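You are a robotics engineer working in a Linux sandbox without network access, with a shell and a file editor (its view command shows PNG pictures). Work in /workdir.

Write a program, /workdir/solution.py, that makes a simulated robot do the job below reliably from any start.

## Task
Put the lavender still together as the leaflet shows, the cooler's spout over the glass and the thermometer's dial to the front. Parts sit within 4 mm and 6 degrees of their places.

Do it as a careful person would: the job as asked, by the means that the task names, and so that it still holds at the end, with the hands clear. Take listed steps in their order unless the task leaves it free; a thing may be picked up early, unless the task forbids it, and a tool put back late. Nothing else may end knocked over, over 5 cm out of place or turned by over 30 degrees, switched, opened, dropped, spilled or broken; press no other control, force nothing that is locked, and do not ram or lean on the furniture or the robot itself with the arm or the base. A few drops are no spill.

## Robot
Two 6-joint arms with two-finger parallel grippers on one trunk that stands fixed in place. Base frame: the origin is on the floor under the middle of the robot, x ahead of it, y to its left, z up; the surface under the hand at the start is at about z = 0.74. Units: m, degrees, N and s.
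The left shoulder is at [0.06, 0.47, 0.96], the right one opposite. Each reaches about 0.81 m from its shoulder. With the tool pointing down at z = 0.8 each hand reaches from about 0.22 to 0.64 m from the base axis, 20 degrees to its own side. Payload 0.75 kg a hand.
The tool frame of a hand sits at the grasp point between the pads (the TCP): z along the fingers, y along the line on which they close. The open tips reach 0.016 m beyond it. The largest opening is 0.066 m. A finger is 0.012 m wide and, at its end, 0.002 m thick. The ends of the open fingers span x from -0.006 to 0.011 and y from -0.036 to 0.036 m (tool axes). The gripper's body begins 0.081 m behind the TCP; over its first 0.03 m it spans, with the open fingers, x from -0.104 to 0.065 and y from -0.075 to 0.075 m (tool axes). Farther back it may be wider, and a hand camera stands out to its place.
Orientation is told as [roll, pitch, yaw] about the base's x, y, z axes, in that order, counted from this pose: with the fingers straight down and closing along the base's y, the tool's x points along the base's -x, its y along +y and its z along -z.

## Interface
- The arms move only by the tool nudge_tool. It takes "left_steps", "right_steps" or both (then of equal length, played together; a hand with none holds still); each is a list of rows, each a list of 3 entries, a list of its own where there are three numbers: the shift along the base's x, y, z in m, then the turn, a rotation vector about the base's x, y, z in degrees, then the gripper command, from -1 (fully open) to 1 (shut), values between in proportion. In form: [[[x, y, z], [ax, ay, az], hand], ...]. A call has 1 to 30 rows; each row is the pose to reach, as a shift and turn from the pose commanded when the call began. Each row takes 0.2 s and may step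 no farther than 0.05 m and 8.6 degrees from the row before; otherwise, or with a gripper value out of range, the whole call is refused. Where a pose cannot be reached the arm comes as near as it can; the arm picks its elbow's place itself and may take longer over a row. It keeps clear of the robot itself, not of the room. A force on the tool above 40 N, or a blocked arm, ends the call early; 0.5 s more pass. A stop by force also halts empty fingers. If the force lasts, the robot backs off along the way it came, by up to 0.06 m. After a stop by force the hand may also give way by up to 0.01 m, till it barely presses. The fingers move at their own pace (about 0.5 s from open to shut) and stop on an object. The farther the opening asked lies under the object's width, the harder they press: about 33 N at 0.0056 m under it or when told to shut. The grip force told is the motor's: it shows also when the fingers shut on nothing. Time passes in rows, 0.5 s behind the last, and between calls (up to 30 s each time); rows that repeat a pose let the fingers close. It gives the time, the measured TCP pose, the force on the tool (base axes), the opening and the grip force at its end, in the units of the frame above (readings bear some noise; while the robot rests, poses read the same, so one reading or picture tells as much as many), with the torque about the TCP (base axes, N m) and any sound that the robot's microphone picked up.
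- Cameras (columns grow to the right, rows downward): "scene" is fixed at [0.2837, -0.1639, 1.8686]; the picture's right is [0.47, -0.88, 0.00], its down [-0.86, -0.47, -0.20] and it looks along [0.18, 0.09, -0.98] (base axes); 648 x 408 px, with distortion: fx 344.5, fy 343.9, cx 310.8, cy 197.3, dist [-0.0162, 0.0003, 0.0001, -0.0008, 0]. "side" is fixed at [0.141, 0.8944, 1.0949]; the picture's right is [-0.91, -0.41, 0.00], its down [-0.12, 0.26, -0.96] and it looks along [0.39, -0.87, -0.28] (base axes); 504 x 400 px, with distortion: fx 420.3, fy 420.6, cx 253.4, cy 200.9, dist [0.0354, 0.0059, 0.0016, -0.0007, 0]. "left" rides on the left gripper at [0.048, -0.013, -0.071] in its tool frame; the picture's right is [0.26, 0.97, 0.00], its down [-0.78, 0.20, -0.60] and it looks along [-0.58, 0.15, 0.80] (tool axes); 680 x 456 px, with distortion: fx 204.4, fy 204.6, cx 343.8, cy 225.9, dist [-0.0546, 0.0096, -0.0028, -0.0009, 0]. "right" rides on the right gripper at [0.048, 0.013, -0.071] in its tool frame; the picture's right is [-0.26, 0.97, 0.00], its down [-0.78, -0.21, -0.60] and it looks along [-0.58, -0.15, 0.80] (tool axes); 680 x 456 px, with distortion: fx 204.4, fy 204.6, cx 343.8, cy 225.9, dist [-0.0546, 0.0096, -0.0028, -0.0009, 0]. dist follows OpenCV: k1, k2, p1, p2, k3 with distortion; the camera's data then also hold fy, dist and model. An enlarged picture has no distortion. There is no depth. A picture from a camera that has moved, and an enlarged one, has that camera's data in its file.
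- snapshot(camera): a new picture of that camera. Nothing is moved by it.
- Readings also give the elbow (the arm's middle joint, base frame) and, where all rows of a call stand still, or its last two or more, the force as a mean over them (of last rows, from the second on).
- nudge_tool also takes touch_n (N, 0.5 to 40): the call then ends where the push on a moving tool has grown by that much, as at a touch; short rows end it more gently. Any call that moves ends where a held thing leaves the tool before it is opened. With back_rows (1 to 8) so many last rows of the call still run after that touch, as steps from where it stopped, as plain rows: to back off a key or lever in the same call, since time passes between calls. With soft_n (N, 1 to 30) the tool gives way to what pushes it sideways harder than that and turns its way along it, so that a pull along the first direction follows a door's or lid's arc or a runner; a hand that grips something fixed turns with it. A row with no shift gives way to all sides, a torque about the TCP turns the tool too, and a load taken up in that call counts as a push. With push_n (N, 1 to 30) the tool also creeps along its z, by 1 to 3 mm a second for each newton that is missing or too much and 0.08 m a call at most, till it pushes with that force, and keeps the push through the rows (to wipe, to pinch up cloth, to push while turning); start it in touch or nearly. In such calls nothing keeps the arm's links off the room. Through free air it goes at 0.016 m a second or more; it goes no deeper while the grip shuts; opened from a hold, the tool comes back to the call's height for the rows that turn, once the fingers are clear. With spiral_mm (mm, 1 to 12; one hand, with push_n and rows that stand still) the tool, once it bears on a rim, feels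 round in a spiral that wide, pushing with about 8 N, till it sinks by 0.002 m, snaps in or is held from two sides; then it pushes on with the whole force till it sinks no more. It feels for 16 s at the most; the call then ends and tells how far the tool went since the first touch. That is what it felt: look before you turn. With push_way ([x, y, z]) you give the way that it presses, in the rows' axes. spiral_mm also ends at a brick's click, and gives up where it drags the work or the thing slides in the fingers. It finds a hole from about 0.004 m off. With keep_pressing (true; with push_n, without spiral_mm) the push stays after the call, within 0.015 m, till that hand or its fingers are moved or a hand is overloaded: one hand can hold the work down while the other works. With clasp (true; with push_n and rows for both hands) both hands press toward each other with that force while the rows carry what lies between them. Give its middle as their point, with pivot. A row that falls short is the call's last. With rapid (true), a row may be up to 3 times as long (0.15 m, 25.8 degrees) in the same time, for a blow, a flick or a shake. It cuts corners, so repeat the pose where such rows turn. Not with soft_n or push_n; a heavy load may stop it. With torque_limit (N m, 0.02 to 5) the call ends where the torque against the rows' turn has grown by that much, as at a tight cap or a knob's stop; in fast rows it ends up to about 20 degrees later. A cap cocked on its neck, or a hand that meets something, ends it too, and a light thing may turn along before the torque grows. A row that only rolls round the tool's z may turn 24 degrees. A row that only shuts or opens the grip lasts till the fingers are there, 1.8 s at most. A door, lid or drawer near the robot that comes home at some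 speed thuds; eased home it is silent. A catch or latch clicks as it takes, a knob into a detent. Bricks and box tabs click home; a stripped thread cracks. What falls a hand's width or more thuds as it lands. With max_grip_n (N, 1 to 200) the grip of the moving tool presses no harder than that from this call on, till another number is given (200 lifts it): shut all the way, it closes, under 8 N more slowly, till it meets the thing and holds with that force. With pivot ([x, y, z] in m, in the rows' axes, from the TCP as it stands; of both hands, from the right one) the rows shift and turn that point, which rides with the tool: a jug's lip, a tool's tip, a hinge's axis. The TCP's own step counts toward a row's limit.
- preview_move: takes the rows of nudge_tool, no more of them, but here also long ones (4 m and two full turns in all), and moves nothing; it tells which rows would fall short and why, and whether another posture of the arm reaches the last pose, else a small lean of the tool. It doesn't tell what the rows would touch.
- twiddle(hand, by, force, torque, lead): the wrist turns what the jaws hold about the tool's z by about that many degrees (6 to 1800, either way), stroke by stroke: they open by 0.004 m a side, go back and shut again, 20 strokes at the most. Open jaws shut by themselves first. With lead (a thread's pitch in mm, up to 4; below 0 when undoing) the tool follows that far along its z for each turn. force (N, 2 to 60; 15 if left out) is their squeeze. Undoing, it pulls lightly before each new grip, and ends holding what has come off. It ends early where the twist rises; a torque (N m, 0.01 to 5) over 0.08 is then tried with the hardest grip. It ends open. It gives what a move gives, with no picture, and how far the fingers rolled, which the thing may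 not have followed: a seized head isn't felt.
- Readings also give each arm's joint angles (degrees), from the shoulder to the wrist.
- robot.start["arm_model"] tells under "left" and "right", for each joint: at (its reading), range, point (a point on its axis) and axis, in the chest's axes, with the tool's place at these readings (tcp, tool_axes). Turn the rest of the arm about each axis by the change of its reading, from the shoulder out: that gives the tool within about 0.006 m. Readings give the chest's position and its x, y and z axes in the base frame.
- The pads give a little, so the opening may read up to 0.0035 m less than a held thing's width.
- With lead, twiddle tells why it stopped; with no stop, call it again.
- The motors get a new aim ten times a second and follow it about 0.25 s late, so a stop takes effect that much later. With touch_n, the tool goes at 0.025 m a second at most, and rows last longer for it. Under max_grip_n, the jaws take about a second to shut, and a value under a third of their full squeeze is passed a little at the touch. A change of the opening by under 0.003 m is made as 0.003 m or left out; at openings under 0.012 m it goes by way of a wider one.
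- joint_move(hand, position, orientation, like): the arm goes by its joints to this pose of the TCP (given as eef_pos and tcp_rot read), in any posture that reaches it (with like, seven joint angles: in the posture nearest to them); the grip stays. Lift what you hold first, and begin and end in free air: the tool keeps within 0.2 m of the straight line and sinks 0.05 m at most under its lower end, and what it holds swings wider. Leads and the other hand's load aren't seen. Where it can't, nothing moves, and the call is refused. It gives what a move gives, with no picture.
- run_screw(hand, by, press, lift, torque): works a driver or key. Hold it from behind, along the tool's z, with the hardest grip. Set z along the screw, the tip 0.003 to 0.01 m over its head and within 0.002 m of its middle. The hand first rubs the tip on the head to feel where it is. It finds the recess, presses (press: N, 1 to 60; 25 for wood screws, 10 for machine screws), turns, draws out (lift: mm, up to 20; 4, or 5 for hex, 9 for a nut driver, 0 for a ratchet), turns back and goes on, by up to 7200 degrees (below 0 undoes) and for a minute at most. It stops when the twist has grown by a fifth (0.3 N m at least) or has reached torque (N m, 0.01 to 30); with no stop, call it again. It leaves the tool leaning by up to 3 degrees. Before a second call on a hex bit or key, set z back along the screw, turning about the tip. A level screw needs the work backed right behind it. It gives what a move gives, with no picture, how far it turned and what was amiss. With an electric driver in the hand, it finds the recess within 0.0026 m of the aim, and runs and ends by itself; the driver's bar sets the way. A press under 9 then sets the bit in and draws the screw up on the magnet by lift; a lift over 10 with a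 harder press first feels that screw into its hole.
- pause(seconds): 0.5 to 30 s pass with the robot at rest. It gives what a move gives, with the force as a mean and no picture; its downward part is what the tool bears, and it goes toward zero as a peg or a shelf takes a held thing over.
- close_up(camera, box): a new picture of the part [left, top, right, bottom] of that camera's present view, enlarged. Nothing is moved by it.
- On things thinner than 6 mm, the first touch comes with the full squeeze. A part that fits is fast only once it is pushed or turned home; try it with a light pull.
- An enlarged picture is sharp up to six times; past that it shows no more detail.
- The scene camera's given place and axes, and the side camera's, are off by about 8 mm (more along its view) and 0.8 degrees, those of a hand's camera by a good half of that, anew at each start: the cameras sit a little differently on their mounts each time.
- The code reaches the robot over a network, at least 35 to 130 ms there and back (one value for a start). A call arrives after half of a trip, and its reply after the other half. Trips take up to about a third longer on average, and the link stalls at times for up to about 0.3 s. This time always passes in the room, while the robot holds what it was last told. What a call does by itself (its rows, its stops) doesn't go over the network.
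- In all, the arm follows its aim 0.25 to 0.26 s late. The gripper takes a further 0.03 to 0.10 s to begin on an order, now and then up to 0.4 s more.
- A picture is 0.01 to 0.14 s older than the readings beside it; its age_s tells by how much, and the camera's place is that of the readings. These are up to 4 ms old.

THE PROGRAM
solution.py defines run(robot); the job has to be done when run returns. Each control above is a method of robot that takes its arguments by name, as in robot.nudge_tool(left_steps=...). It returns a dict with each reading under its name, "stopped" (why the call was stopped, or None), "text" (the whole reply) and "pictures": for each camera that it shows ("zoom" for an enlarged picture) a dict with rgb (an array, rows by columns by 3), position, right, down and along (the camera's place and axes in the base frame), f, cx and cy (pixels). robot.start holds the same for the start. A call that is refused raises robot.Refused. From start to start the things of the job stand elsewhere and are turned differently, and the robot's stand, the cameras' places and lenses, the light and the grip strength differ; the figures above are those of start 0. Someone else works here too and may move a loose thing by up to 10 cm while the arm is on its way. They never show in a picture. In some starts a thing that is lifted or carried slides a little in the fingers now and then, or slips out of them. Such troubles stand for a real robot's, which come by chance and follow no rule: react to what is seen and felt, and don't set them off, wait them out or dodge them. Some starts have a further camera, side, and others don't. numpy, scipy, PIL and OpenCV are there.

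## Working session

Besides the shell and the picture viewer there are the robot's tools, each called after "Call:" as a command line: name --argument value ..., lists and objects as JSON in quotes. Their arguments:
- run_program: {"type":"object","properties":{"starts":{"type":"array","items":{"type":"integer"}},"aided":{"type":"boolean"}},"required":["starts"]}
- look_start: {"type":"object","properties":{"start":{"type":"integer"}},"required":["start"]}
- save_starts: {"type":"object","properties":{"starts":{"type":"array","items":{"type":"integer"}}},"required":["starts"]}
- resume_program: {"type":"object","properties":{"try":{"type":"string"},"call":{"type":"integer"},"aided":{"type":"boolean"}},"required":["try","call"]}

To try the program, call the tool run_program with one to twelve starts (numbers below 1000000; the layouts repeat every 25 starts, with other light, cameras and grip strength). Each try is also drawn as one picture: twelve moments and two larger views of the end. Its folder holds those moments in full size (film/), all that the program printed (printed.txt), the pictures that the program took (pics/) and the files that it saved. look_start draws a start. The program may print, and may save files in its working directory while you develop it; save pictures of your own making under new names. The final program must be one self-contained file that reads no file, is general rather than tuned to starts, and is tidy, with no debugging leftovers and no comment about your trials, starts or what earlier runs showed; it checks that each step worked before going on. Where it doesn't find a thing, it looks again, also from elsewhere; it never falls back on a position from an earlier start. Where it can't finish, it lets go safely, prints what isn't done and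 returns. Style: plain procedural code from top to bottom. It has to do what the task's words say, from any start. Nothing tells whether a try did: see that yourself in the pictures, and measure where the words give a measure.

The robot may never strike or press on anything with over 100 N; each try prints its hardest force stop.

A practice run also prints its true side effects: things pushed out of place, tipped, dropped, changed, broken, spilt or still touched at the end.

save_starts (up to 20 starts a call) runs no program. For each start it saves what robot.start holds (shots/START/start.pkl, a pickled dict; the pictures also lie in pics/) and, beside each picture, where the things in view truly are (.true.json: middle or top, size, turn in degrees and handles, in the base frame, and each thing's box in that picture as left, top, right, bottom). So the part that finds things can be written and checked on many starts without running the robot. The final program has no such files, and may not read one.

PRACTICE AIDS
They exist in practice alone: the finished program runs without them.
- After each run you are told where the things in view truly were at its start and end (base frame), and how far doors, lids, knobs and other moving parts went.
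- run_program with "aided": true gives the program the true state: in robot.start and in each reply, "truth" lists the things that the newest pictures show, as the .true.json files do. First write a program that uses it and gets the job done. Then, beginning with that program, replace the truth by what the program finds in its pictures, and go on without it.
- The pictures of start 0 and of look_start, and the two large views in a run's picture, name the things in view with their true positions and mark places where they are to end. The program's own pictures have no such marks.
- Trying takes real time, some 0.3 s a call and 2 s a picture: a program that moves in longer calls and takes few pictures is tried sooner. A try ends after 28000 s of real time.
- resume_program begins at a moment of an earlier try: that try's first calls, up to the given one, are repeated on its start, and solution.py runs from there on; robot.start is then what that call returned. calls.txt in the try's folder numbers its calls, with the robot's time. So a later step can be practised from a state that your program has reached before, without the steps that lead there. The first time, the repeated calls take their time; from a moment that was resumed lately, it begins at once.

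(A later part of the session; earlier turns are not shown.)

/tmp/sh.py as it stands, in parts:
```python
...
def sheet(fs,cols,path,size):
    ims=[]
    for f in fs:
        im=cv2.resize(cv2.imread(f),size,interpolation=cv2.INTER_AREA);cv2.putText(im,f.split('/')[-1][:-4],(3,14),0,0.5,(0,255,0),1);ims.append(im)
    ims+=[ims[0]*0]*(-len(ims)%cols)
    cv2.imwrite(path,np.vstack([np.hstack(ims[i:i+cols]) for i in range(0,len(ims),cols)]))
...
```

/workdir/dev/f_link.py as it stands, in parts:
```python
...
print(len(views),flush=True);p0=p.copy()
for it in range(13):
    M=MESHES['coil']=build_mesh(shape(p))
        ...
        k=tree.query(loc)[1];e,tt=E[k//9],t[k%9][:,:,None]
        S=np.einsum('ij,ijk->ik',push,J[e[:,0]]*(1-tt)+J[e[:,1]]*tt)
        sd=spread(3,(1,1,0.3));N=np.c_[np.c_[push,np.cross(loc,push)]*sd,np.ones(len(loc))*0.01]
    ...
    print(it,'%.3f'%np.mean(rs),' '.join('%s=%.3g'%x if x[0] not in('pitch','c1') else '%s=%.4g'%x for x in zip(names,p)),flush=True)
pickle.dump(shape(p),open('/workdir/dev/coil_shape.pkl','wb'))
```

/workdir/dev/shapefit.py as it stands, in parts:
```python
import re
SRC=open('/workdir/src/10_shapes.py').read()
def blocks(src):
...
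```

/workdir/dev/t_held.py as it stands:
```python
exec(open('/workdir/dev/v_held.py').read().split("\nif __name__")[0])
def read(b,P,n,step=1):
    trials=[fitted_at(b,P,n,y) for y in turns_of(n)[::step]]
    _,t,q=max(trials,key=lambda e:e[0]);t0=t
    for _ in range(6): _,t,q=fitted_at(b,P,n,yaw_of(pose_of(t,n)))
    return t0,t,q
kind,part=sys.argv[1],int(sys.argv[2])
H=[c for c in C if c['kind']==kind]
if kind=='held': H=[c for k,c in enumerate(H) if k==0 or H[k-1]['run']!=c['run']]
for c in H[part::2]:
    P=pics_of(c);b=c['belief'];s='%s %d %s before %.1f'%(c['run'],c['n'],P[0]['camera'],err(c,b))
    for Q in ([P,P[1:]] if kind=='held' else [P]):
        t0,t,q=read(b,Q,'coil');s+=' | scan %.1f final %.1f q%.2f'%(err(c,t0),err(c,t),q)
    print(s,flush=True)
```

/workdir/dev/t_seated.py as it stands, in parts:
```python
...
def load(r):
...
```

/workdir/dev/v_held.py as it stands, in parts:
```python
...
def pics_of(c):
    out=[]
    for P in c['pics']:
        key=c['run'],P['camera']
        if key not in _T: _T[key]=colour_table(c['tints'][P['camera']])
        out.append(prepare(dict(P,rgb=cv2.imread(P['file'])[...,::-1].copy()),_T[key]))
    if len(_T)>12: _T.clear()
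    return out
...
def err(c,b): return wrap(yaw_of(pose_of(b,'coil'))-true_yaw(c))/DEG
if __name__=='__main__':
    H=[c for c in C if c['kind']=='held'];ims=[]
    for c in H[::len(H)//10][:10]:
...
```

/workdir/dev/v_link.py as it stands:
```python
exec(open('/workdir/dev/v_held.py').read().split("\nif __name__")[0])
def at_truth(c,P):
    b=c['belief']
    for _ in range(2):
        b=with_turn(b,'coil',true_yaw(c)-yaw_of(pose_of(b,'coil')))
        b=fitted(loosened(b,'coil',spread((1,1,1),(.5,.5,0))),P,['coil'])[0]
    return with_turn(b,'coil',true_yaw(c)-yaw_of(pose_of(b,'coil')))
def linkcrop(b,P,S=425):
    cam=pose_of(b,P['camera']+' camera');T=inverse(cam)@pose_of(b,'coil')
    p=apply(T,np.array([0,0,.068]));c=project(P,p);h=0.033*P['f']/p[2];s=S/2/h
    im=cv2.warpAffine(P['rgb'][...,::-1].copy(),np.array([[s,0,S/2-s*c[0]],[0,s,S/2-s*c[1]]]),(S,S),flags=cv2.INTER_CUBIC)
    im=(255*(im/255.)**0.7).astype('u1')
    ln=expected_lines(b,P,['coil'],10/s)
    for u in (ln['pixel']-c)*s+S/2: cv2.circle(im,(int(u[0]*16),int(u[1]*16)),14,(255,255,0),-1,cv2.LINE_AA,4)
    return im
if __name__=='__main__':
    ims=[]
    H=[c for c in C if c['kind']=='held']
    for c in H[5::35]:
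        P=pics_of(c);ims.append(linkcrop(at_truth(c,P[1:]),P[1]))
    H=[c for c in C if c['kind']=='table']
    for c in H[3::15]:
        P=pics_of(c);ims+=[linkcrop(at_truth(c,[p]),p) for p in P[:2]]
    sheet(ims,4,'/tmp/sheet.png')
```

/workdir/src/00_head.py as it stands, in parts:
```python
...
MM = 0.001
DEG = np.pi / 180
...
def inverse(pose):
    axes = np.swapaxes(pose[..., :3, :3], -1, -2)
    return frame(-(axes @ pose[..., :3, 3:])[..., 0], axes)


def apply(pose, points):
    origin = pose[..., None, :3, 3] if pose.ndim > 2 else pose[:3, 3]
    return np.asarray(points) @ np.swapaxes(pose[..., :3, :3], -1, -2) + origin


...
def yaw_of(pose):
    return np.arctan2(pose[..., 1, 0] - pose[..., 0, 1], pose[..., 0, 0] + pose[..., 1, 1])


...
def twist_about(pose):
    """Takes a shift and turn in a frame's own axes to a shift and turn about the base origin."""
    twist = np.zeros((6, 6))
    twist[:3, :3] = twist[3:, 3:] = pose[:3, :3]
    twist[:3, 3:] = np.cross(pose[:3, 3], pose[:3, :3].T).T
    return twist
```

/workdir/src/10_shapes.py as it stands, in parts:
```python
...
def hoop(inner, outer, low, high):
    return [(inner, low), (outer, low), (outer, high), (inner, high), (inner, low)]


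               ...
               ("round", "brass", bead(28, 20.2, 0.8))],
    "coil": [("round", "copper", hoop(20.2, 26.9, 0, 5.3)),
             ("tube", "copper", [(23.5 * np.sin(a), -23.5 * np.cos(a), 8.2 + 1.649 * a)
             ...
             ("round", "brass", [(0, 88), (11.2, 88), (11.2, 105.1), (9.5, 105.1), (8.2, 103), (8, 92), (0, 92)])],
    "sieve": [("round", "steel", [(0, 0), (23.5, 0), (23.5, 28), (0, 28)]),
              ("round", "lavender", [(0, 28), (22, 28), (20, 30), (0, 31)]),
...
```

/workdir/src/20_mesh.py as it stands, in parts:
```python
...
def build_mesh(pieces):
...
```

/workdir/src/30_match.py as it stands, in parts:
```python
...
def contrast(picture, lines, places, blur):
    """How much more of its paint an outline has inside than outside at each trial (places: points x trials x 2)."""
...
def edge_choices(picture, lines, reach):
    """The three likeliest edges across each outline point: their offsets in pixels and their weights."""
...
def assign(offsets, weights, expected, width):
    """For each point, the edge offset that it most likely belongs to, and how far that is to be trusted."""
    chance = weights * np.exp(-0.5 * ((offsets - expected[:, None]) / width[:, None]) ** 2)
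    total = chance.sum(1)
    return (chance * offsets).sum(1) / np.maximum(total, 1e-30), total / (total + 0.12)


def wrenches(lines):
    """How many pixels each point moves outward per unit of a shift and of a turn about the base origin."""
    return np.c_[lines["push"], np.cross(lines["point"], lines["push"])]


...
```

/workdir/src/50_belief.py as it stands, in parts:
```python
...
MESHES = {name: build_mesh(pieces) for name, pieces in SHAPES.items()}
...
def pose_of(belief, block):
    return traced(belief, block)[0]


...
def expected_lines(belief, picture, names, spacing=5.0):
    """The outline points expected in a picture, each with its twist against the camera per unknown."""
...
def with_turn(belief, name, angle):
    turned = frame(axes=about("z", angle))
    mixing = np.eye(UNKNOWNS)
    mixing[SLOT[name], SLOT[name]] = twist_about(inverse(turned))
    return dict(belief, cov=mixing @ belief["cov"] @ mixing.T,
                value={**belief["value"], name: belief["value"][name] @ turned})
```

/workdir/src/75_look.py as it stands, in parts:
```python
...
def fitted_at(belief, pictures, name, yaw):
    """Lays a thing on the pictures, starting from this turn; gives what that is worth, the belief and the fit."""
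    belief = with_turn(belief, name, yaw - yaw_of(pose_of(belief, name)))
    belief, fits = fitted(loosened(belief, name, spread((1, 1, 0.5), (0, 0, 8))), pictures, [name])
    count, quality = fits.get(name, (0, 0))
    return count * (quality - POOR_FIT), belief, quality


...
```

View /tmp/sheet.png

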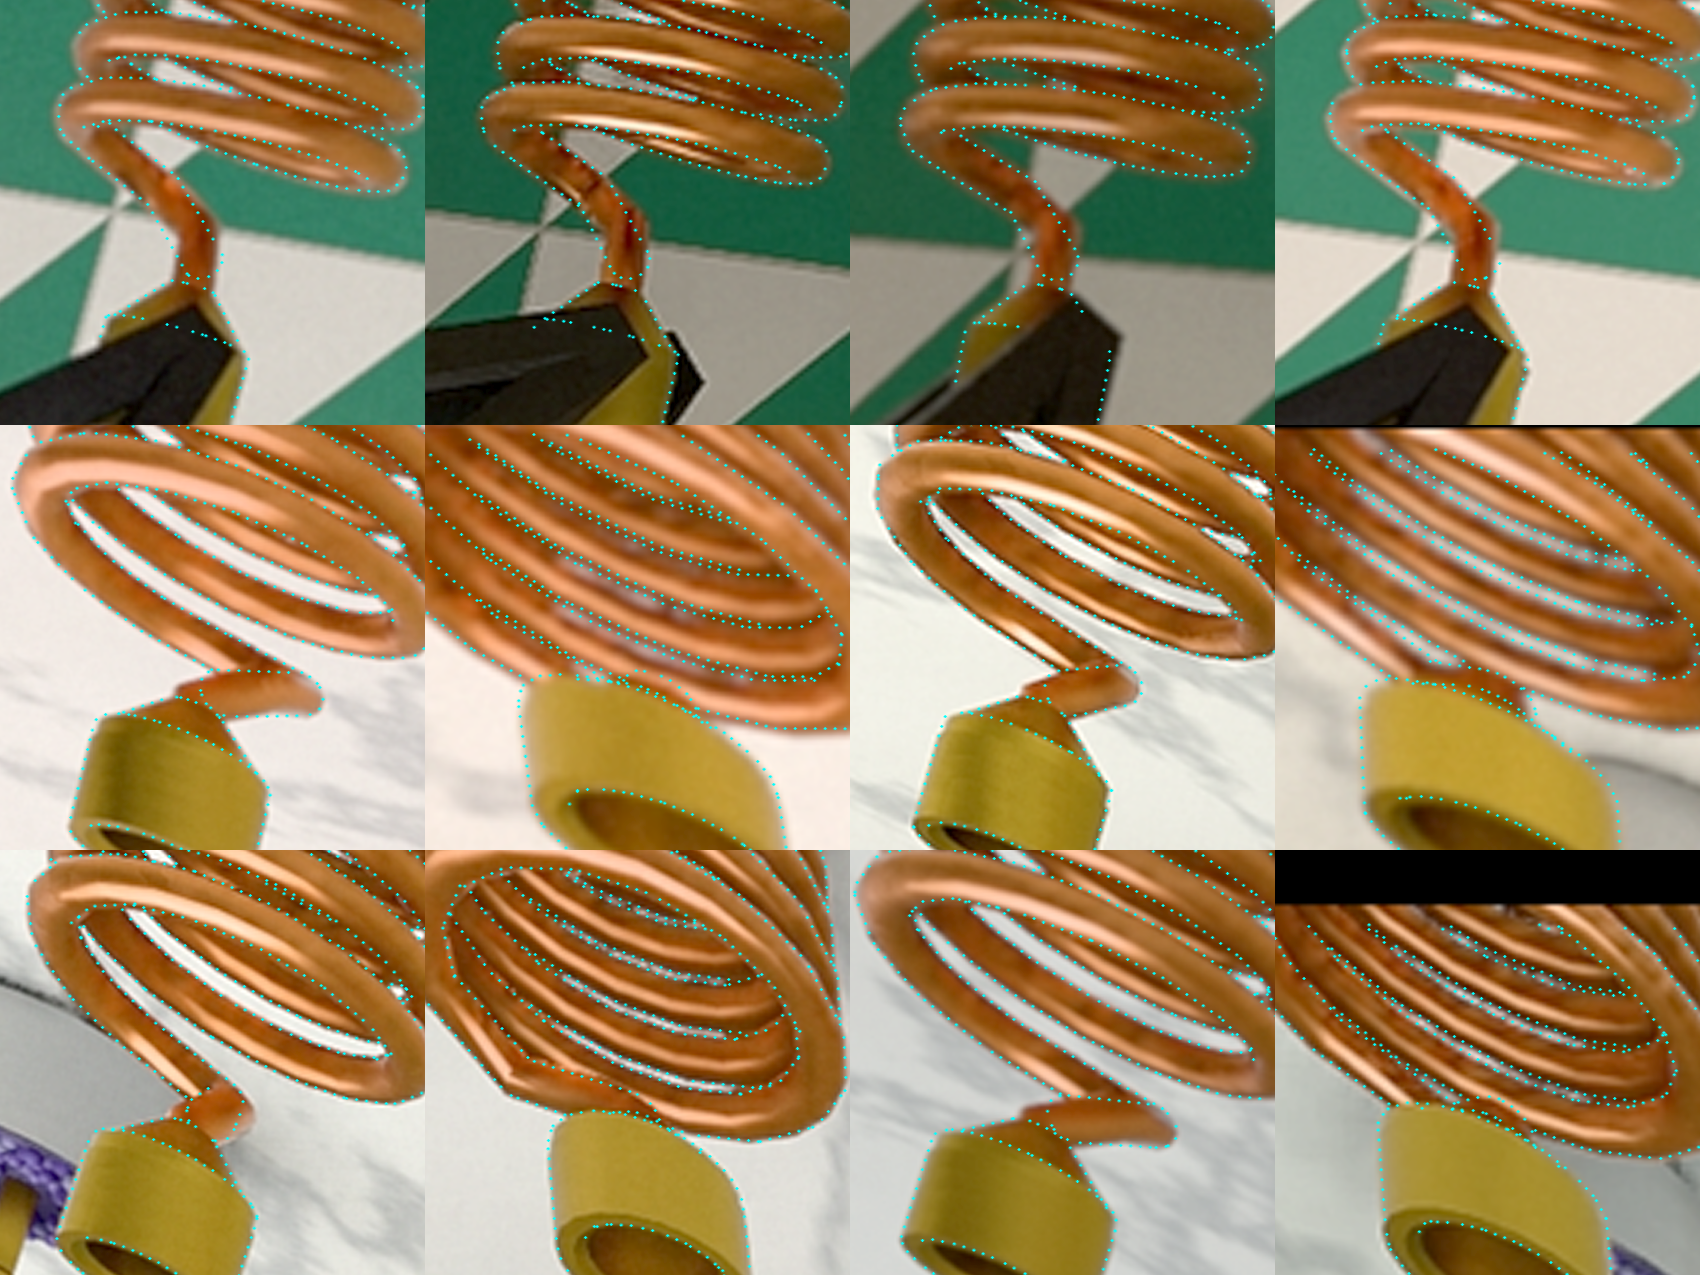

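```bash
cd /workdir; sed -i 's/^prior=.*/prior=np.array([1,.05,1,.5,3,3,3,.001,.001,3,.01,.001,.001,.001,.5,.5,.5,1,2,2,1,.3,.5,.5])/; s/for it in range(13)/for it in range(8)/' dev/f_link.py; python3 dev/f_link.py | tail -2; sed -i 's/^kind,part=/if os.environ.get("NEW"): MESHES["coil"]=build_mesh(pickle.load(open("\/workdir\/dev\/coil_shape.pkl","rb")))\nkind,part=/' dev/t_held.py; export NEW=1; (timeout 480 python3 dev/t_held.py held 0 > /tmp/a.txt 2>&1 &  timeout 480 python3 dev/t_held.py held 1 > /tmp/b.txt 2>&1; wait); cat /tmp/a.txt /tmp/b.txt | sort
```

```text
6 0.748 z0=7.69 pitch=1.662 R=23.9 r=3.21 cx=11.3 cy=-17.6 cz=63.8 ex=0.000167 ey=0.000111 ez=77.8 fz=86 lx=-4.41e-06 ly=1.84e-05 lz=1.74e-05 h0=20.2 h1=27.3 h2=5 k0=3.64 k1=80.3 k2=10.2 k3=87.6 cr=11.3 c0=88.1 c1=104.9
7 0.748 z0=7.69 pitch=1.663 R=23.9 r=3.21 cx=11.3 cy=-17.6 cz=63.8 ex=0.000169 ey=0.000109 ez=77.8 fz=86 lx=-2.85e-06 ly=1.75e-05 lz=1.41e-05 h0=20.2 h1=27.3 h2=5 k0=3.65 k1=80.3 k2=10.2 k3=87.6 cr=11.3 c0=88.1 c1=104.9
022_start27 184 right before 2.1 | scan 10.0 final 2.7 q0.69 | scan 11.0 final 2.7 q0.77
022_start31 173 right before 1.4 | scan 6.9 final 4.8 q0.75 | scan 6.4 final 3.0 q0.77
022_start38 164 right before 2.2 | scan 1.4 final 5.1 q0.68 | scan 3.2 final 3.7 q0.73
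022_start47 152 right before 1.6 | scan 3.9 final 4.9 q0.73 | scan 5.9 final 4.8 q0.78
023_start30 173 right before 1.7 | scan 4.5 final 2.8 q0.70 | scan 3.4 final 3.8 q0.76
023_start33 151 right before 3.6 | scan 2.3 final 7.1 q0.73 | scan 1.6 final 3.8 q0.77
023_start39 151 right before -2.4 | scan 0.3 final 1.3 q0.72 | scan 2.3 final 1.7 q0.76
023_start40 174 right before -2.0 | scan 5.4 final 3.3 q0.70 | scan 2.5 final 2.5 q0.76
023_start41 191 right before -2.5 | scan 9.7 final 0.6 q0.71 | scan 2.6 final 1.6 q0.71
023_start42 203 right before -4.3 | scan 10.7 final 7.5 q0.72 | scan 5.1 final 1.5 q0.73
023_start44 157 right before -2.1 | scan 2.5 final 1.8 q0.66 | scan 2.3 final 0.8 q0.71
023_start45 152 right before -0.6 | scan -3.7 final 2.0 q0.70 | scan 2.2 final 2.0 q0.71
023_start46 151 right before 2.4 | scan 6.5 final 5.7 q0.73 | scan 3.1 final 3.1 q0.75
023_start48 152 right before 2.0 | scan 7.2 final 7.1 q0.75 | scan 4.9 final 7.0 q0.76
023_start49 158 right before 3.6 | scan 3.4 final 3.3 q0.73 | scan 8.2 final 4.1 q0.74
023_start61 166 right before -0.6 | scan 2.9 final 1.6 q0.71 | scan 2.1 final 2.9 q0.77
027_start62 182 right before 2.4 | scan 0.6 final 2.9 q0.70 | scan 5.1 final 5.0 q0.74
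027_start63 197 right before 0.1 | scan 3.5 final 3.4 q0.70 | scan 3.8 final 3.0 q0.77
027_start64 207 right before -0.1 | scan 3.5 final 4.9 q0.69 | scan -5.9 final 2.1 q0.75
027_start65 177 right before -0.9 | scan 5.4 final 2.9 q0.74 | scan 10.5 final 1.4 q0.74
027_start66 164 right before -1.6 | scan 2.2 final 0.5 q0.71 | scan 0.1 final 0.3 q0.72
027_start67 206 right before -0.7 | scan 2.1 final 0.3 q0.69 | scan 7.3 final 1.7 q0.71
027_start68 231 right before 0.9 | scan 8.8 final 3.5 q0.70 | scan 2.6 final 3.5 q0.75
027_start69 171 right before -0.8 | scan -1.2 final 5.8 q0.68 | scan 14.8 final 6.1 q0.73
027_start70 248 right before -0.1 | scan 1.4 final 1.8 q0.68 | scan 1.2 final 3.3 q0.68
027_start71 168 right before 1.2 | scan 2.5 final 6.5 q0.75 | scan 2.7 final 4.6 q0.77
027_start72 180 right before -1.5 | scan -1.8 final 2.3 q0.68 | scan 3.1 final 0.8 q0.69
027_start73 193 right before 2.8 | scan 9.5 final 5.9 q0.68 | scan 5.8 final 4.0 q0.72
028_start74 198 right before 3.7 | scan 1.8 final 4.1 q0.67 | scan 16.0 final 5.2 q0.73
028_start75 168 right before 2.5 | scan 1.6 final 4.0 q0.72 | scan 0.7 final 1.9 q0.75
028_start76 209 right before -0.7 | scan -3.0 final 1.9 q0.70 | scan 7.4 final 0.8 q0.73
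028_start77 226 right before 1.2 | scan 2.6 final 3.2 q0.67 | scan 0.4 final 3.3 q0.72
028_start78 218 right before -0.6 | scan 1.6 final 2.4 q0.70 | scan 2.9 final 2.6 q0.72
028_start79 233 right before 2.4 | scan -1.3 final 3.6 q0.68 | scan -1.1 final 5.6 q0.75
028_start81 215 right before 1.1 | scan 4.1 final 2.6 q0.70 | scan 0.3 final 4.3 q0.75
028_start82 230 right before -2.3 | scan 6.8 final 2.9 q0.71 | scan 7.1 final 4.2 q0.76
028_start83 205 right before 0.8 | scan 1.6 final 2.0 q0.68 | scan 4.5 final 2.4 q0.75
028_start84 191 right before 4.3 | scan 5.6 final 6.2 q0.72 | scan 9.6 final 7.5 q0.75
028_start85 192 right before 1.5 | scan 3.8 final 5.4 q0.72 | scan 2.9 final 4.6 q0.73
029_start86 453 right before 0.3 | scan 11.1 final 1.0 q0.70 | scan 3.9 final 2.6 q0.73
029_start87 256 right before 0.1 | scan 3.3 final 2.6 q0.68 | scan 3.9 final 2.3 q0.77
029_start88 346 right before -1.7 | scan 0.2 final 0.7 q0.69 | scan 9.3 final 4.6 q0.73
029_start89 237 right before -0.9 | scan 2.4 final 2.0 q0.72 | scan 4.3 final 4.0 q0.77
032_start110 181 right before 6.7 | scan 6.0 final 5.5 q0.65 | scan -0.0 final 0.8 q0.70
032_start28 187 right before 1.5 | scan 2.4 final 3.2 q0.70 | scan 5.2 final 1.9 q0.75
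032_start86 200 right before 0.2 | scan -1.0 final 2.6 q0.70 | scan 8.4 final 5.2 q0.74
```

```bash
cd /workdir; cat > dev/t_link.py <<'E'
exec(open('/workdir/dev/v_held.py').read().split("\nif __name__")[0])
if os.environ.get("NEW"): MESHES["coil"]=build_mesh(pickle.load(open("/workdir/dev/coil_shape.pkl","rb")))
def scores(b,P,lo=0.0635):
    out=np.zeros(4)
    ln=expected_lines(b,P,['coil'],2.5)
    if ln is None: return out
    z=apply(inverse(pose_of(b,'coil')),ln['point'])[:,2]
    k=(z>lo)&(z<0.078)&(ln['paint']!=ln['behind'])
    if k.sum()<2: return out
    ln={q:ln[q][k] for q in('pixel','normal','scale','paint','behind')}
    off,w=edge_choices(P,ln,6)
    for i,wd in enumerate((0.35,0.8)):
        width=np.hypot(0.8,wd*MM*ln['scale']);tr=assign(off,w,np.zeros(len(width)),width)[1];out[i]=(tr-0.5).sum()
    out[2]=(contrast(P,ln,ln['pixel'][:,None],1.0)[0]-0.3)*k.sum();out[3]=k.sum()
    return out
def gn(b,Ps,lo=0.062):
    for it in range(5):
        A=1/(20*DEG)**2;g=0
        for P in Ps:
            ln=expected_lines(b,P,['coil'],2.5)
            if ln is None: continue
            pose=pose_of(b,'coil');z=apply(inverse(pose),ln['point'])[:,2];k=(z>lo)&(z<0.078)&(ln['paint']!=ln['behind'])
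            s=wrenches(ln)@twist_about(pose)[:,5]
            width=np.hypot(0.8,(1.2,0.8,0.5,0.35,0.35)[it]*MM*ln['scale']);aim,tr=assign(*edge_choices(P,ln,8),np.zeros(len(width)),width)
            w=k*tr/width**2;A+=w@s**2;g+=w@(s*aim)
        b=with_turn(b,'coil',g/A)
    return b,A**-.5/DEG
if __name__=='__main__':
  kind,part=sys.argv[1],int(sys.argv[2])
  H=[c for c in C if c['kind']==kind]
  if kind=='held': H=[c for k,c in enumerate(H) if k==0 or H[k-1]['run']!=c['run']]
  R=[]
  for c in H[part::2]:
    P=pics_of(c);b=c['belief'];row=[err(c,b)]
    if kind=='table': b=with_turn(b,'coil',-row[0]*DEG+4*DEG*(-1)**len(R))
    for Q in ([P,P[1:]] if kind=='held' else [P]):
        t=b
        for _ in range(2): t=fitted_at(t,Q,'coil',yaw_of(pose_of(t,'coil')))[1]
        u,sd=gn(t,Q);row+=[err(c,t),err(c,u),sd]
    R.append(row)
  R=np.array(R);print(kind,'mean',R.mean(0),'sd',R.std(0),'max',np.abs(R).max(0),sep='\n')
E
for N in "" 1; do export NEW=$N; echo NEW=$N; (python3 dev/t_link.py held 0 > /tmp/a.txt 2>&1 &  python3 dev/t_link.py table 1 > /tmp/b.txt 2>&1; wait); cat /tmp/a.txt /tmp/b.txt; done
```

```text
NEW=
held
mean
[0.49 2.85 2.68 0.92 2.91 5.04 1.15]
sd
[1.79 2.05 2.53 0.17 1.94 1.92 0.07]
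max
[3.67 6.78 7.11 1.27 7.68 8.19 1.34]
table
mean
[17.67 -0.11  0.57  0.72]
sd
[25.57  1.67  2.28  0.1 ]
max
[121.09   4.41   4.14   0.91]
NEW=1
held
mean
[0.49 2.62 3.61 0.88 2.55 6.19 1.08]
sd
[1.79 1.34 2.37 0.18 1.43 2.31 0.06]
max
[3.67 5.13 8.66 1.19 5.13 9.96 1.19]
table
mean
[17.67  0.34  0.52  0.75]
sd
[25.57  1.5   2.05  0.15]
max
[121.09   3.89   8.06   1.23]
```

```bash
cd /workdir; cat > /tmp/v2.py <<'E'
exec(open('/workdir/dev/t_link.py').read().split("\nif __name__")[0])
exec(open('/workdir/dev/v_link.py').read().split("\nif __name__")[0].split('\n',1)[1])
H=[c for c in C if c['kind']=='held'];H=[c for k,c in enumerate(H) if k==0 or H[k-1]['run']!=c['run']]
ims=[[],[],[]]
for c in H[2::12]:
    Q=pics_of(c)[1:];t=c['belief']
    for _ in range(2): t=fitted_at(t,Q,'coil',yaw_of(pose_of(t,'coil')))[1]
    u,sd=gn(t,Q);v=with_turn(t,'coil',-err(c,t)*DEG)
    print(c['run'],err(c,t),err(c,u),c['truth'])
    for row,b in zip(ims,(v,t,u)): row.append(linkcrop(b,Q[0]))
sheet(sum(ims,[]),4,'/tmp/sheet.png')
E
NEW=1 python3 /tmp/v2.py
```

```text
022_start38 4.063501478229833 6.568516153333201 {'name': 'cooling coil', 'centre': [0.531, -0.084, 0.985], 'size': [0.055, 0.055, 0.105], 'yaw': -92.0, 'tilt': 0, 'foot_top_z': [0.932, 1.037], 'call': 314}
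023_start49 4.174453916979965 8.308717406451919 {'name': 'cooling coil', 'centre': [0.532, -0.084, 0.984], 'size': [0.055, 0.055, 0.105], 'yaw': -93.0, 'tilt': 0, 'foot_top_z': [0.931, 1.036], 'call': 300}
027_start72 0.573223410027783 6.14940437907966 {'name': 'cooling coil', 'centre': [0.532, -0.084, 0.985], 'size': [0.055, 0.055, 0.105], 'yaw': -88.0, 'tilt': 0, 'foot_top_z': [0.932, 1.038], 'call': 341}
028_start85 3.1820215988014593 6.997421916598026 {'name': 'cooling coil', 'centre': [0.532, -0.084, 0.982], 'size': [0.055, 0.055, 0.105], 'yaw': -91.0, 'tilt': 0, 'foot_top_z': [0.93, 1.035], 'call': 354}
```

View /tmp/sheet.png

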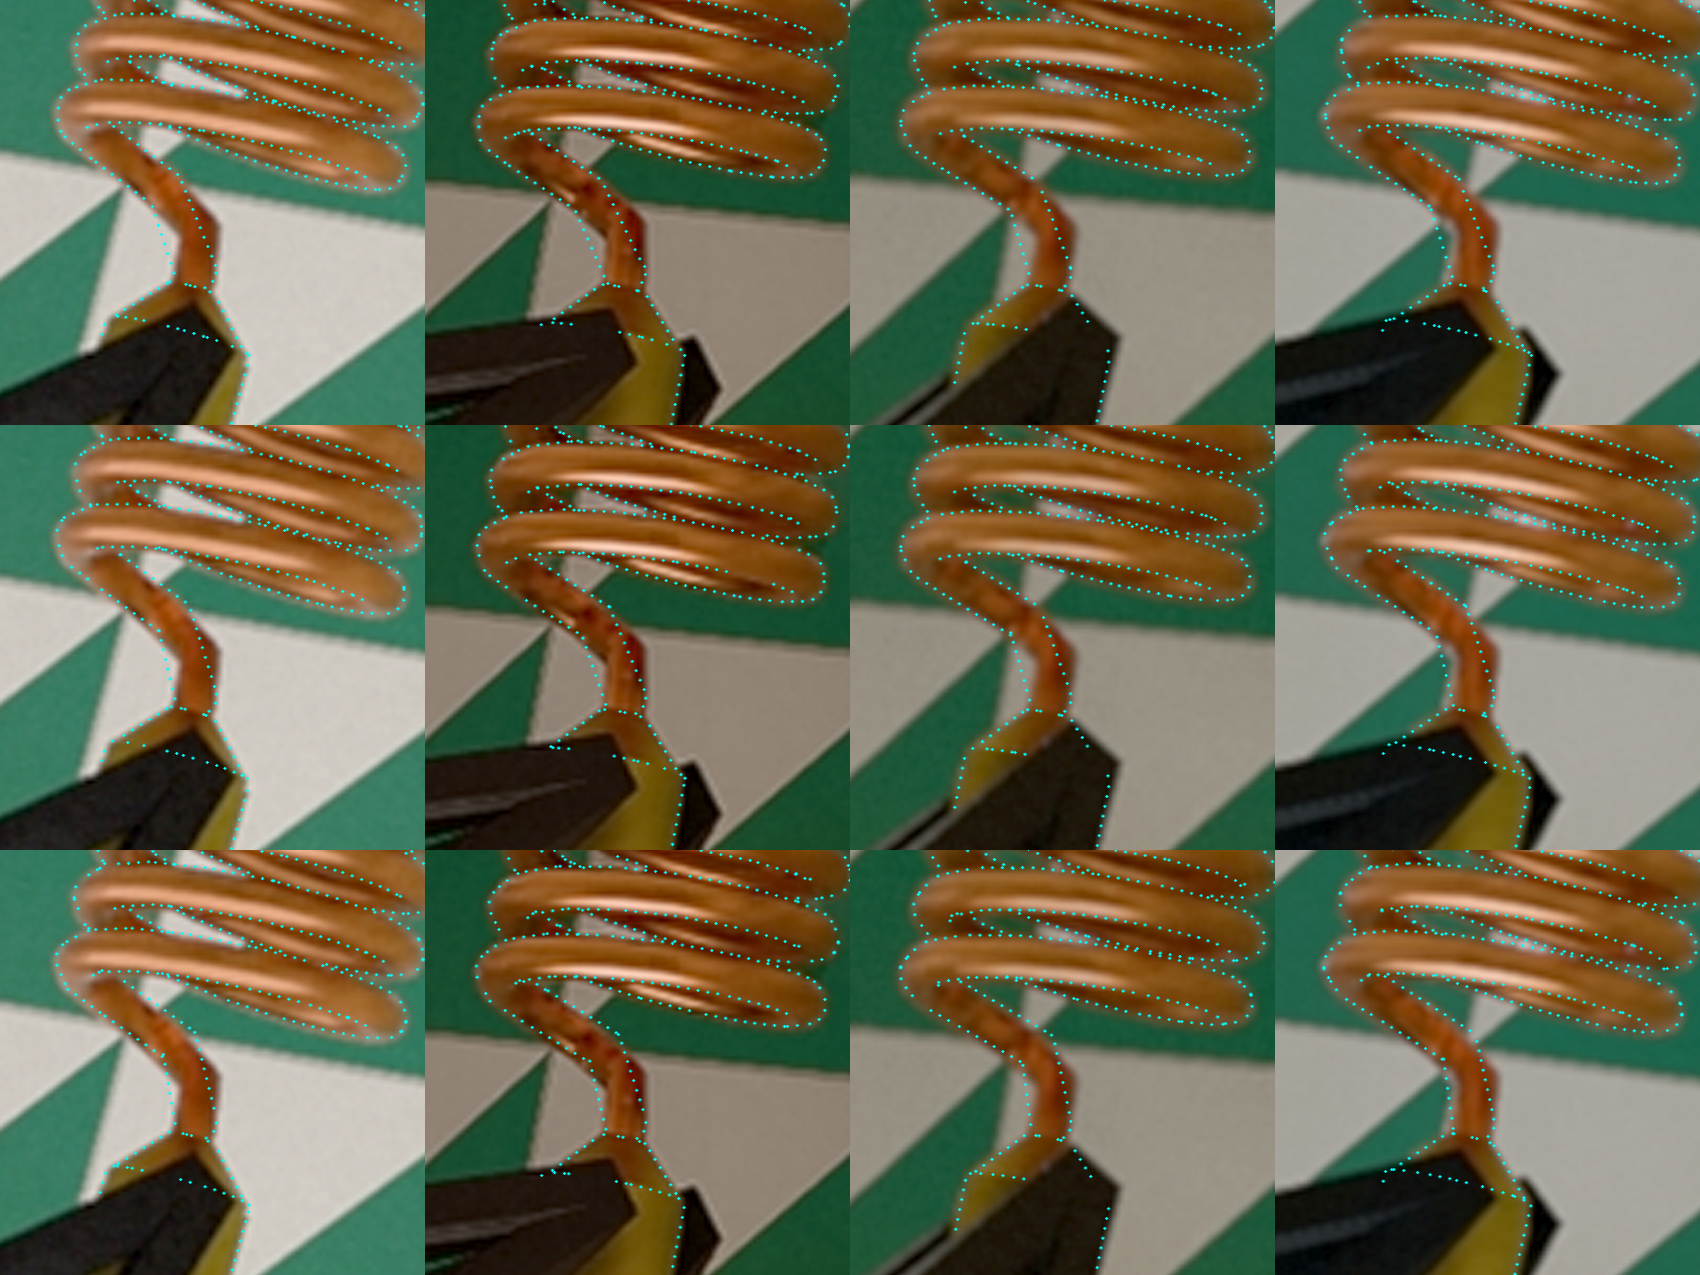

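```bash
cd /workdir; cat > dev/f_link2.py <<'E'
exec(open('/workdir/dev/v_link.py').read().split("\nif __name__")[0])
base=pickle.load(open('/workdir/dev/coil_shape.pkl','rb'));MESHES['coil']=build_mesh(base)
def shape(p):
    line=list(base[1][2][:81])+[tuple(v) for v in p[:-1].reshape(-1,3)]+[(0,0,p[-1])]
    return [base[0],("tube","copper",line,3.25)]+base[2:]
H=[c for c in C if c['kind']=='held'];H=[c for k,c in enumerate(H) if k==0 or H[k-1]['run']!=c['run']]
views=[]
for c in H[::3]+[c for c in C if c['kind']=='table'][::3]:
    for P in pics_of(c):
        b=at_truth(c,[P])
        if expected_lines(b,P,['coil']) is not None: views.append([dict(P,maps={}),b,c['kind']])
for init in eval(sys.argv[1]):
  p=np.array(init,float)
  for it,wd in enumerate((1.5,1.5,1.2,1.2,1,1,.8,.8,.6,.6,.5,.5,.5,.5,.5,.5)):
    M=MESHES['coil']=build_mesh(shape(p))
    J=np.stack([(build_mesh(shape(p+1e-3*e))['points']-M['points'])/1e-3 for e in np.eye(len(p))],-1)
    f=M['faces'];E=np.r_[f[:,:2],f[:,1:3]];t=np.linspace(0,1,17)[:,None]
    tree=cKDTree((M['points'][E[:,0],None]*(1-t)+M['points'][E[:,1],None]*t).reshape(-1,3))
    A=np.eye(len(p))*0.3;g=0;rs={}
    for P,b,kind in views:
        ln=expected_lines(b,P,['coil'],3)
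        if ln is None: continue
        pose=pose_of(b,'coil');loc=apply(inverse(pose),ln['point']);push=ln['push']@pose[:3,:3]
        k=tree.query(loc)[1];e,tt=E[k//17],t[k%17][:,:,None]
        S=np.einsum('ij,ijk->ik',push,J[e[:,0]]*(1-tt)+J[e[:,1]]*tt)
        width=np.hypot(0.8,wd*MM*ln['scale']);aim,tr=assign(*edge_choices(P,ln,10),np.zeros(len(loc)),width)
        w=tr/width**2*(ln['paint']!=ln['behind']);A+=(S.T*w)@S;g=g+(S.T*w)@aim
        rs.setdefault(kind+P['camera'],[]).extend(tr[(loc[:,2]>.0635)&(loc[:,2]<.079)&(ln['paint']!=ln['behind'])])
    p=p+1.4*np.linalg.solve(A,g)
    if it%5==0: print(it,p,{k:'%.2f'%np.mean(v) for k,v in rs.items() if v},flush=True)
E
(python3 dev/f_link2.py "[[9,-12,69,80],[12,-16,66,80]]" > /tmp/a.txt 2>&1 &  python3 dev/f_link2.py "[[11.3,-17.6,63.8,7,-6,71,80],[6,-21,62,10,-12,68,80]]" > /tmp/b.txt 2>&1; wait); cat /tmp/a.txt /tmp/b.txt
```

```text
0 [ 11.24 -13.65  64.84  77.95] {'heldright': '0.71', 'heldleft': '0.82', 'tableleft': '0.78', 'tableright': '0.77', 'tablescene': '0.66'}
5 [ 11.7  -16.41  64.31  77.29] {'heldright': '0.74', 'heldleft': '0.84', 'tableleft': '0.84', 'tableright': '0.83', 'tablescene': '0.75'}
10 [ 11.33 -17.35  63.95  77.55] {'heldright': '0.71', 'heldleft': '0.66', 'tableleft': '0.75', 'tableright': '0.79', 'tablescene': '0.65'}
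15 [ 11.3  -17.41  63.92  77.59] {'heldright': '0.72', 'heldleft': '0.64', 'tableleft': '0.76', 'tableright': '0.80', 'tablescene': '0.64'}
0 [ 11.74 -15.81  64.03  77.24] {'heldright': '0.72', 'heldleft': '0.82', 'tableleft': '0.78', 'tableright': '0.74', 'tablescene': '0.82'}
5 [ 11.72 -16.6   64.21  77.23] {'heldright': '0.74', 'heldleft': '0.83', 'tableleft': '0.83', 'tableright': '0.83', 'tablescene': '0.76'}
10 [ 11.33 -17.35  63.95  77.55] {'heldright': '0.71', 'heldleft': '0.66', 'tableleft': '0.76', 'tableright': '0.79', 'tablescene': '0.65'}
15 [ 11.3  -17.42  63.92  77.59] {'heldright': '0.72', 'heldleft': '0.64', 'tableleft': '0.76', 'tableright': '0.80', 'tablescene': '0.64'}bash: 15282 Killed                     python3 dev/f_link2.py "[[11.3,-17.6,63.8,7,-6,71,80],[6,-21,62,10,-12,68,80]]" > /tmp/b.txt 2>&1
```

```bash
cd /workdir; free -m; python3 dev/f_link2.py "[[11.3,-17.6,63.8,7,-6,71,80],[6,-21,62,10,-12,68,80],[11,-19,63,10,-9,68,79]]"
```

```text
               total        used        free      shared  buff/cache   available
Mem:            3984         380        3632          13         192        3604
Swap:              0           0           0
0 [ 10.85 -17.79  63.95   7.03  -6.32  69.41  79.15] {'heldright': '0.77', 'heldleft': '0.89', 'tableleft': '0.86', 'tableright': '0.83', 'tablescene': '0.88'}
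5 [ 10.95 -17.86  63.88   7.16  -6.48  69.65  79.16] {'heldright': '0.77', 'heldleft': '0.89', 'tableleft': '0.88', 'tableright': '0.86', 'tablescene': '0.88'}
10 [ 10.98 -17.93  63.89   7.17  -6.44  69.67  79.11] {'heldright': '0.74', 'heldleft': '0.89', 'tableleft': '0.87', 'tableright': '0.85', 'tablescene': '0.87'}
15 [ 10.97 -17.93  63.89   7.16  -6.46  69.67  79.12] {'heldright': '0.74', 'heldleft': '0.89', 'tableleft': '0.87', 'tableright': '0.85', 'tablescene': '0.86'}
0 [  8.71 -18.92  63.31  10.46 -11.46  66.21  77.76] {'heldright': '0.74', 'heldleft': '0.87', 'tableleft': '0.81', 'tableright': '0.76', 'tablescene': '0.80'}
5 [ 10.96 -17.86  63.88   7.17  -6.51  69.64  79.17] {'heldright': '0.78', 'heldleft': '0.89', 'tableleft': '0.88', 'tableright': '0.86', 'tablescene': '0.88'}
10 [ 10.97 -17.93  63.89   7.18  -6.45  69.67  79.1 ] {'heldright': '0.74', 'heldleft': '0.89', 'tableleft': '0.87', 'tableright': '0.85', 'tablescene': '0.87'}
15 [ 10.98 -17.93  63.88   7.17  -6.45  69.67  79.11] {'heldright': '0.74', 'heldleft': '0.89', 'tableleft': '0.87', 'tableright': '0.85', 'tablescene': '0.86'}
0 [ 10.8  -17.87  63.92   7.34  -7.37  69.13  78.77] {'heldright': '0.77', 'heldleft': '0.89', 'tableleft': '0.85', 'tableright': '0.82', 'tablescene': '0.85'}
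5 [ 10.96 -17.86  63.88   7.17  -6.49  69.65  79.16] {'heldright': '0.77', 'heldleft': '0.89', 'tableleft': '0.88', 'tableright': '0.86', 'tablescene': '0.88'}
10 [ 10.97 -17.93  63.89   7.17  -6.47  69.67  79.1 ] {'heldright': '0.74', 'heldleft': '0.89', 'tableleft': '0.87', 'tableright': '0.85', 'tablescene': '0.87'}
15 [ 10.98 -17.93  63.89   7.17  -6.46  69.67  79.1 ] {'heldright': '0.74', 'heldleft': '0.89', 'tableleft': '0.87', 'tableright': '0.85', 'tablescene': '0.86'}
```

```bash
cd /workdir; python3 - <<'E'
s=open('src/10_shapes.py').read()
a=s.index('    "coil": [');b=s.index('    "sieve": [')
s=s[:a]+'''    "coil": [("round", "copper", hoop(20.2, 27.3, 0, 5)),
             ("tube", "copper", [(24 * np.sin(a), -24 * np.cos(a), 7.7 + 1.663 * a) for a in np.arange(81) * np.pi / 8]
              + [(11, -17.9, 63.9), (7.2, -6.5, 69.7), (0, 0, 79.1)], 3.25),
             ("round", "copper", [(0, 80.2), (3.6, 80.2), (10.2, 87.6)]),
             ("round", "brass", [(0, 88), (11.2, 88), (11.2, 105), (9.5, 105), (8.2, 103), (8, 92), (0, 92)])],
'''+s[b:]
open('src/10_shapes.py','w').write(s)
E
unset NEW; (python3 dev/t_link.py held 0 > /tmp/a.txt 2>&1 &  python3 dev/t_link.py table 1 > /tmp/b.txt 2>&1; wait); cat /tmp/a.txt /tmp/b.txt;  (timeout 500 python3 dev/t_held.py table 0 > /tmp/a.txt 2>&1 &  timeout 500 python3 dev/t_held.py table 1 > /tmp/b.txt 2>&1; wait); cat /tmp/a.txt /tmp/b.txt | sort
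```

```text
held
mean
[ 0.49  0.6   0.2   0.96  0.64 -0.16  1.2 ]
sd
[1.79 0.98 0.45 0.21 0.97 0.53 0.06]
max
[3.67 2.86 1.11 1.26 1.97 1.09 1.3 ]
table
mean
[17.67  0.2  -0.    0.72]
sd
[25.57  1.2   0.68  0.12]
max
[121.09   2.59   1.95   0.92]
022_start27 177 left before -28.7 | scan 0.2 final 0.3 q0.73
022_start31 166 left before 10.3 | scan 2.4 final 0.7 q0.76
022_start38 157 left before 26.6 | scan 2.2 final 0.5 q0.77
022_start47 145 left before 1.8 | scan 3.4 final 0.9 q0.66
023_start30 166 left before 63.5 | scan -4.4 final 1.0 q0.81
023_start33 144 left before 121.1 | scan -6.0 final 1.4 q0.75
023_start39 144 left before 50.3 | scan -2.1 final 0.2 q0.78
023_start40 167 left before -10.0 | scan -3.9 final -1.4 q0.76
023_start41 184 left before -27.8 | scan -4.2 final -0.7 q0.79
023_start42 196 left before 11.5 | scan 0.8 final -1.6 q0.77
023_start44 150 left before 27.9 | scan 2.7 final 0.7 q0.79
023_start45 145 left before 61.9 | scan -4.9 final 1.3 q0.78
023_start46 144 left before 5.0 | scan 0.4 final 0.1 q0.68
023_start48 145 left before -1.8 | scan -0.6 final 0.3 q0.73
023_start49 151 left before 30.2 | scan 5.5 final -0.1 q0.74
023_start61 159 left before 39.5 | scan 7.8 final 1.2 q0.83
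027_start62 175 left before 4.7 | scan -0.3 final 0.2 q0.73
027_start63 190 left before 28.0 | scan 1.4 final 0.7 q0.77
027_start64 200 left before 0.0 | scan -1.7 final -1.1 q0.79
027_start65 170 left before 12.9 | scan -8.4 final -2.0 q0.76
027_start66 157 left before -1.5 | scan -1.1 final -1.2 q0.77
027_start67 169 left before 2.9 | scan 0.6 final -1.7 q0.74
027_start67 199 left before 1.0 | scan -5.3 final -0.5 q0.81
027_start68 224 left before -8.6 | scan -1.0 final 1.3 q0.75
027_start69 164 left before -1.1 | scan 0.2 final -0.2 q0.76
027_start70 211 left before 26.4 | scan 5.6 final 2.5 q0.75
027_start70 241 left before 1.8 | scan -0.4 final -0.1 q0.77
027_start71 161 left before 1.5 | scan 0.3 final -0.1 q0.70
027_start72 143 left before 25.5 | scan -1.6 final 0.9 q0.72
027_start72 173 left before -0.9 | scan -0.7 final -0.2 q0.81
027_start73 166 left before 36.3 | scan -4.0 final 0.1 q0.75
027_start73 186 left before 10.6 | scan 1.4 final -0.4 q0.75
028_start74 191 left before -32.1 | scan -0.1 final -2.0 q0.72
028_start75 161 left before 16.8 | scan 2.7 final 0.4 q0.75
028_start76 202 left before 41.0 | scan -0.6 final 1.5 q0.78
028_start77 163 left before 23.0 | scan 2.6 final 0.4 q0.74
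028_start77 219 left before -1.8 | scan 0.6 final -0.3 q0.80
028_start77 394 left before 3.2 | scan -0.7 final -0.0 q0.72
028_start78 189 left before 24.7 | scan 3.7 final 1.1 q0.76
028_start78 211 left before 24.7 | scan 3.9 final 1.4 q0.76
028_start79 193 left before 5.2 | scan 2.0 final 0.6 q0.76
028_start79 226 left before 10.1 | scan 2.0 final -0.2 q0.81
028_start81 145 left before 18.4 | scan 2.3 final 0.9 q0.74
028_start81 208 left before 21.1 | scan -2.8 final 0.1 q0.76
028_start82 223 left before 32.3 | scan 1.5 final -1.0 q0.79
028_start83 165 left before 7.1 | scan -5.7 final 0.4 q0.74
028_start83 198 left before -0.0 | scan -3.1 final 0.5 q0.79
028_start84 184 left before 28.9 | scan 5.6 final 2.0 q0.75
028_start85 185 left before 25.7 | scan 7.0 final -0.4 q0.71
029_start86 204 left before 7.0 | scan 2.8 final 1.2 q0.82
029_start86 433 left before -134.5 | scan -0.3 final -1.2 q0.79
029_start86 446 left before -1.7 | scan -1.0 final 0.0 q0.80
029_start87 208 left before -6.9 | scan 4.3 final 3.6 q0.73
029_start87 249 left before 8.3 | scan -5.2 final 0.6 q0.80
029_start88 226 left before 9.9 | scan 0.9 final -0.3 q0.80
029_start88 339 left before 3.6 | scan 7.5 final 1.9 q0.82
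029_start89 209 left before 23.8 | scan -0.2 final -0.8 q0.80
029_start89 230 left before 10.7 | scan 0.4 final -0.8 q0.79
032_start110 171 left before 25.8 | scan 12.6 final 15.0 q0.68
032_start28 177 left before 60.2 | scan 0.9 final 1.7 q0.77
032_start86 190 left before 7.0 | scan 1.0 final 1.4 q0.82
```

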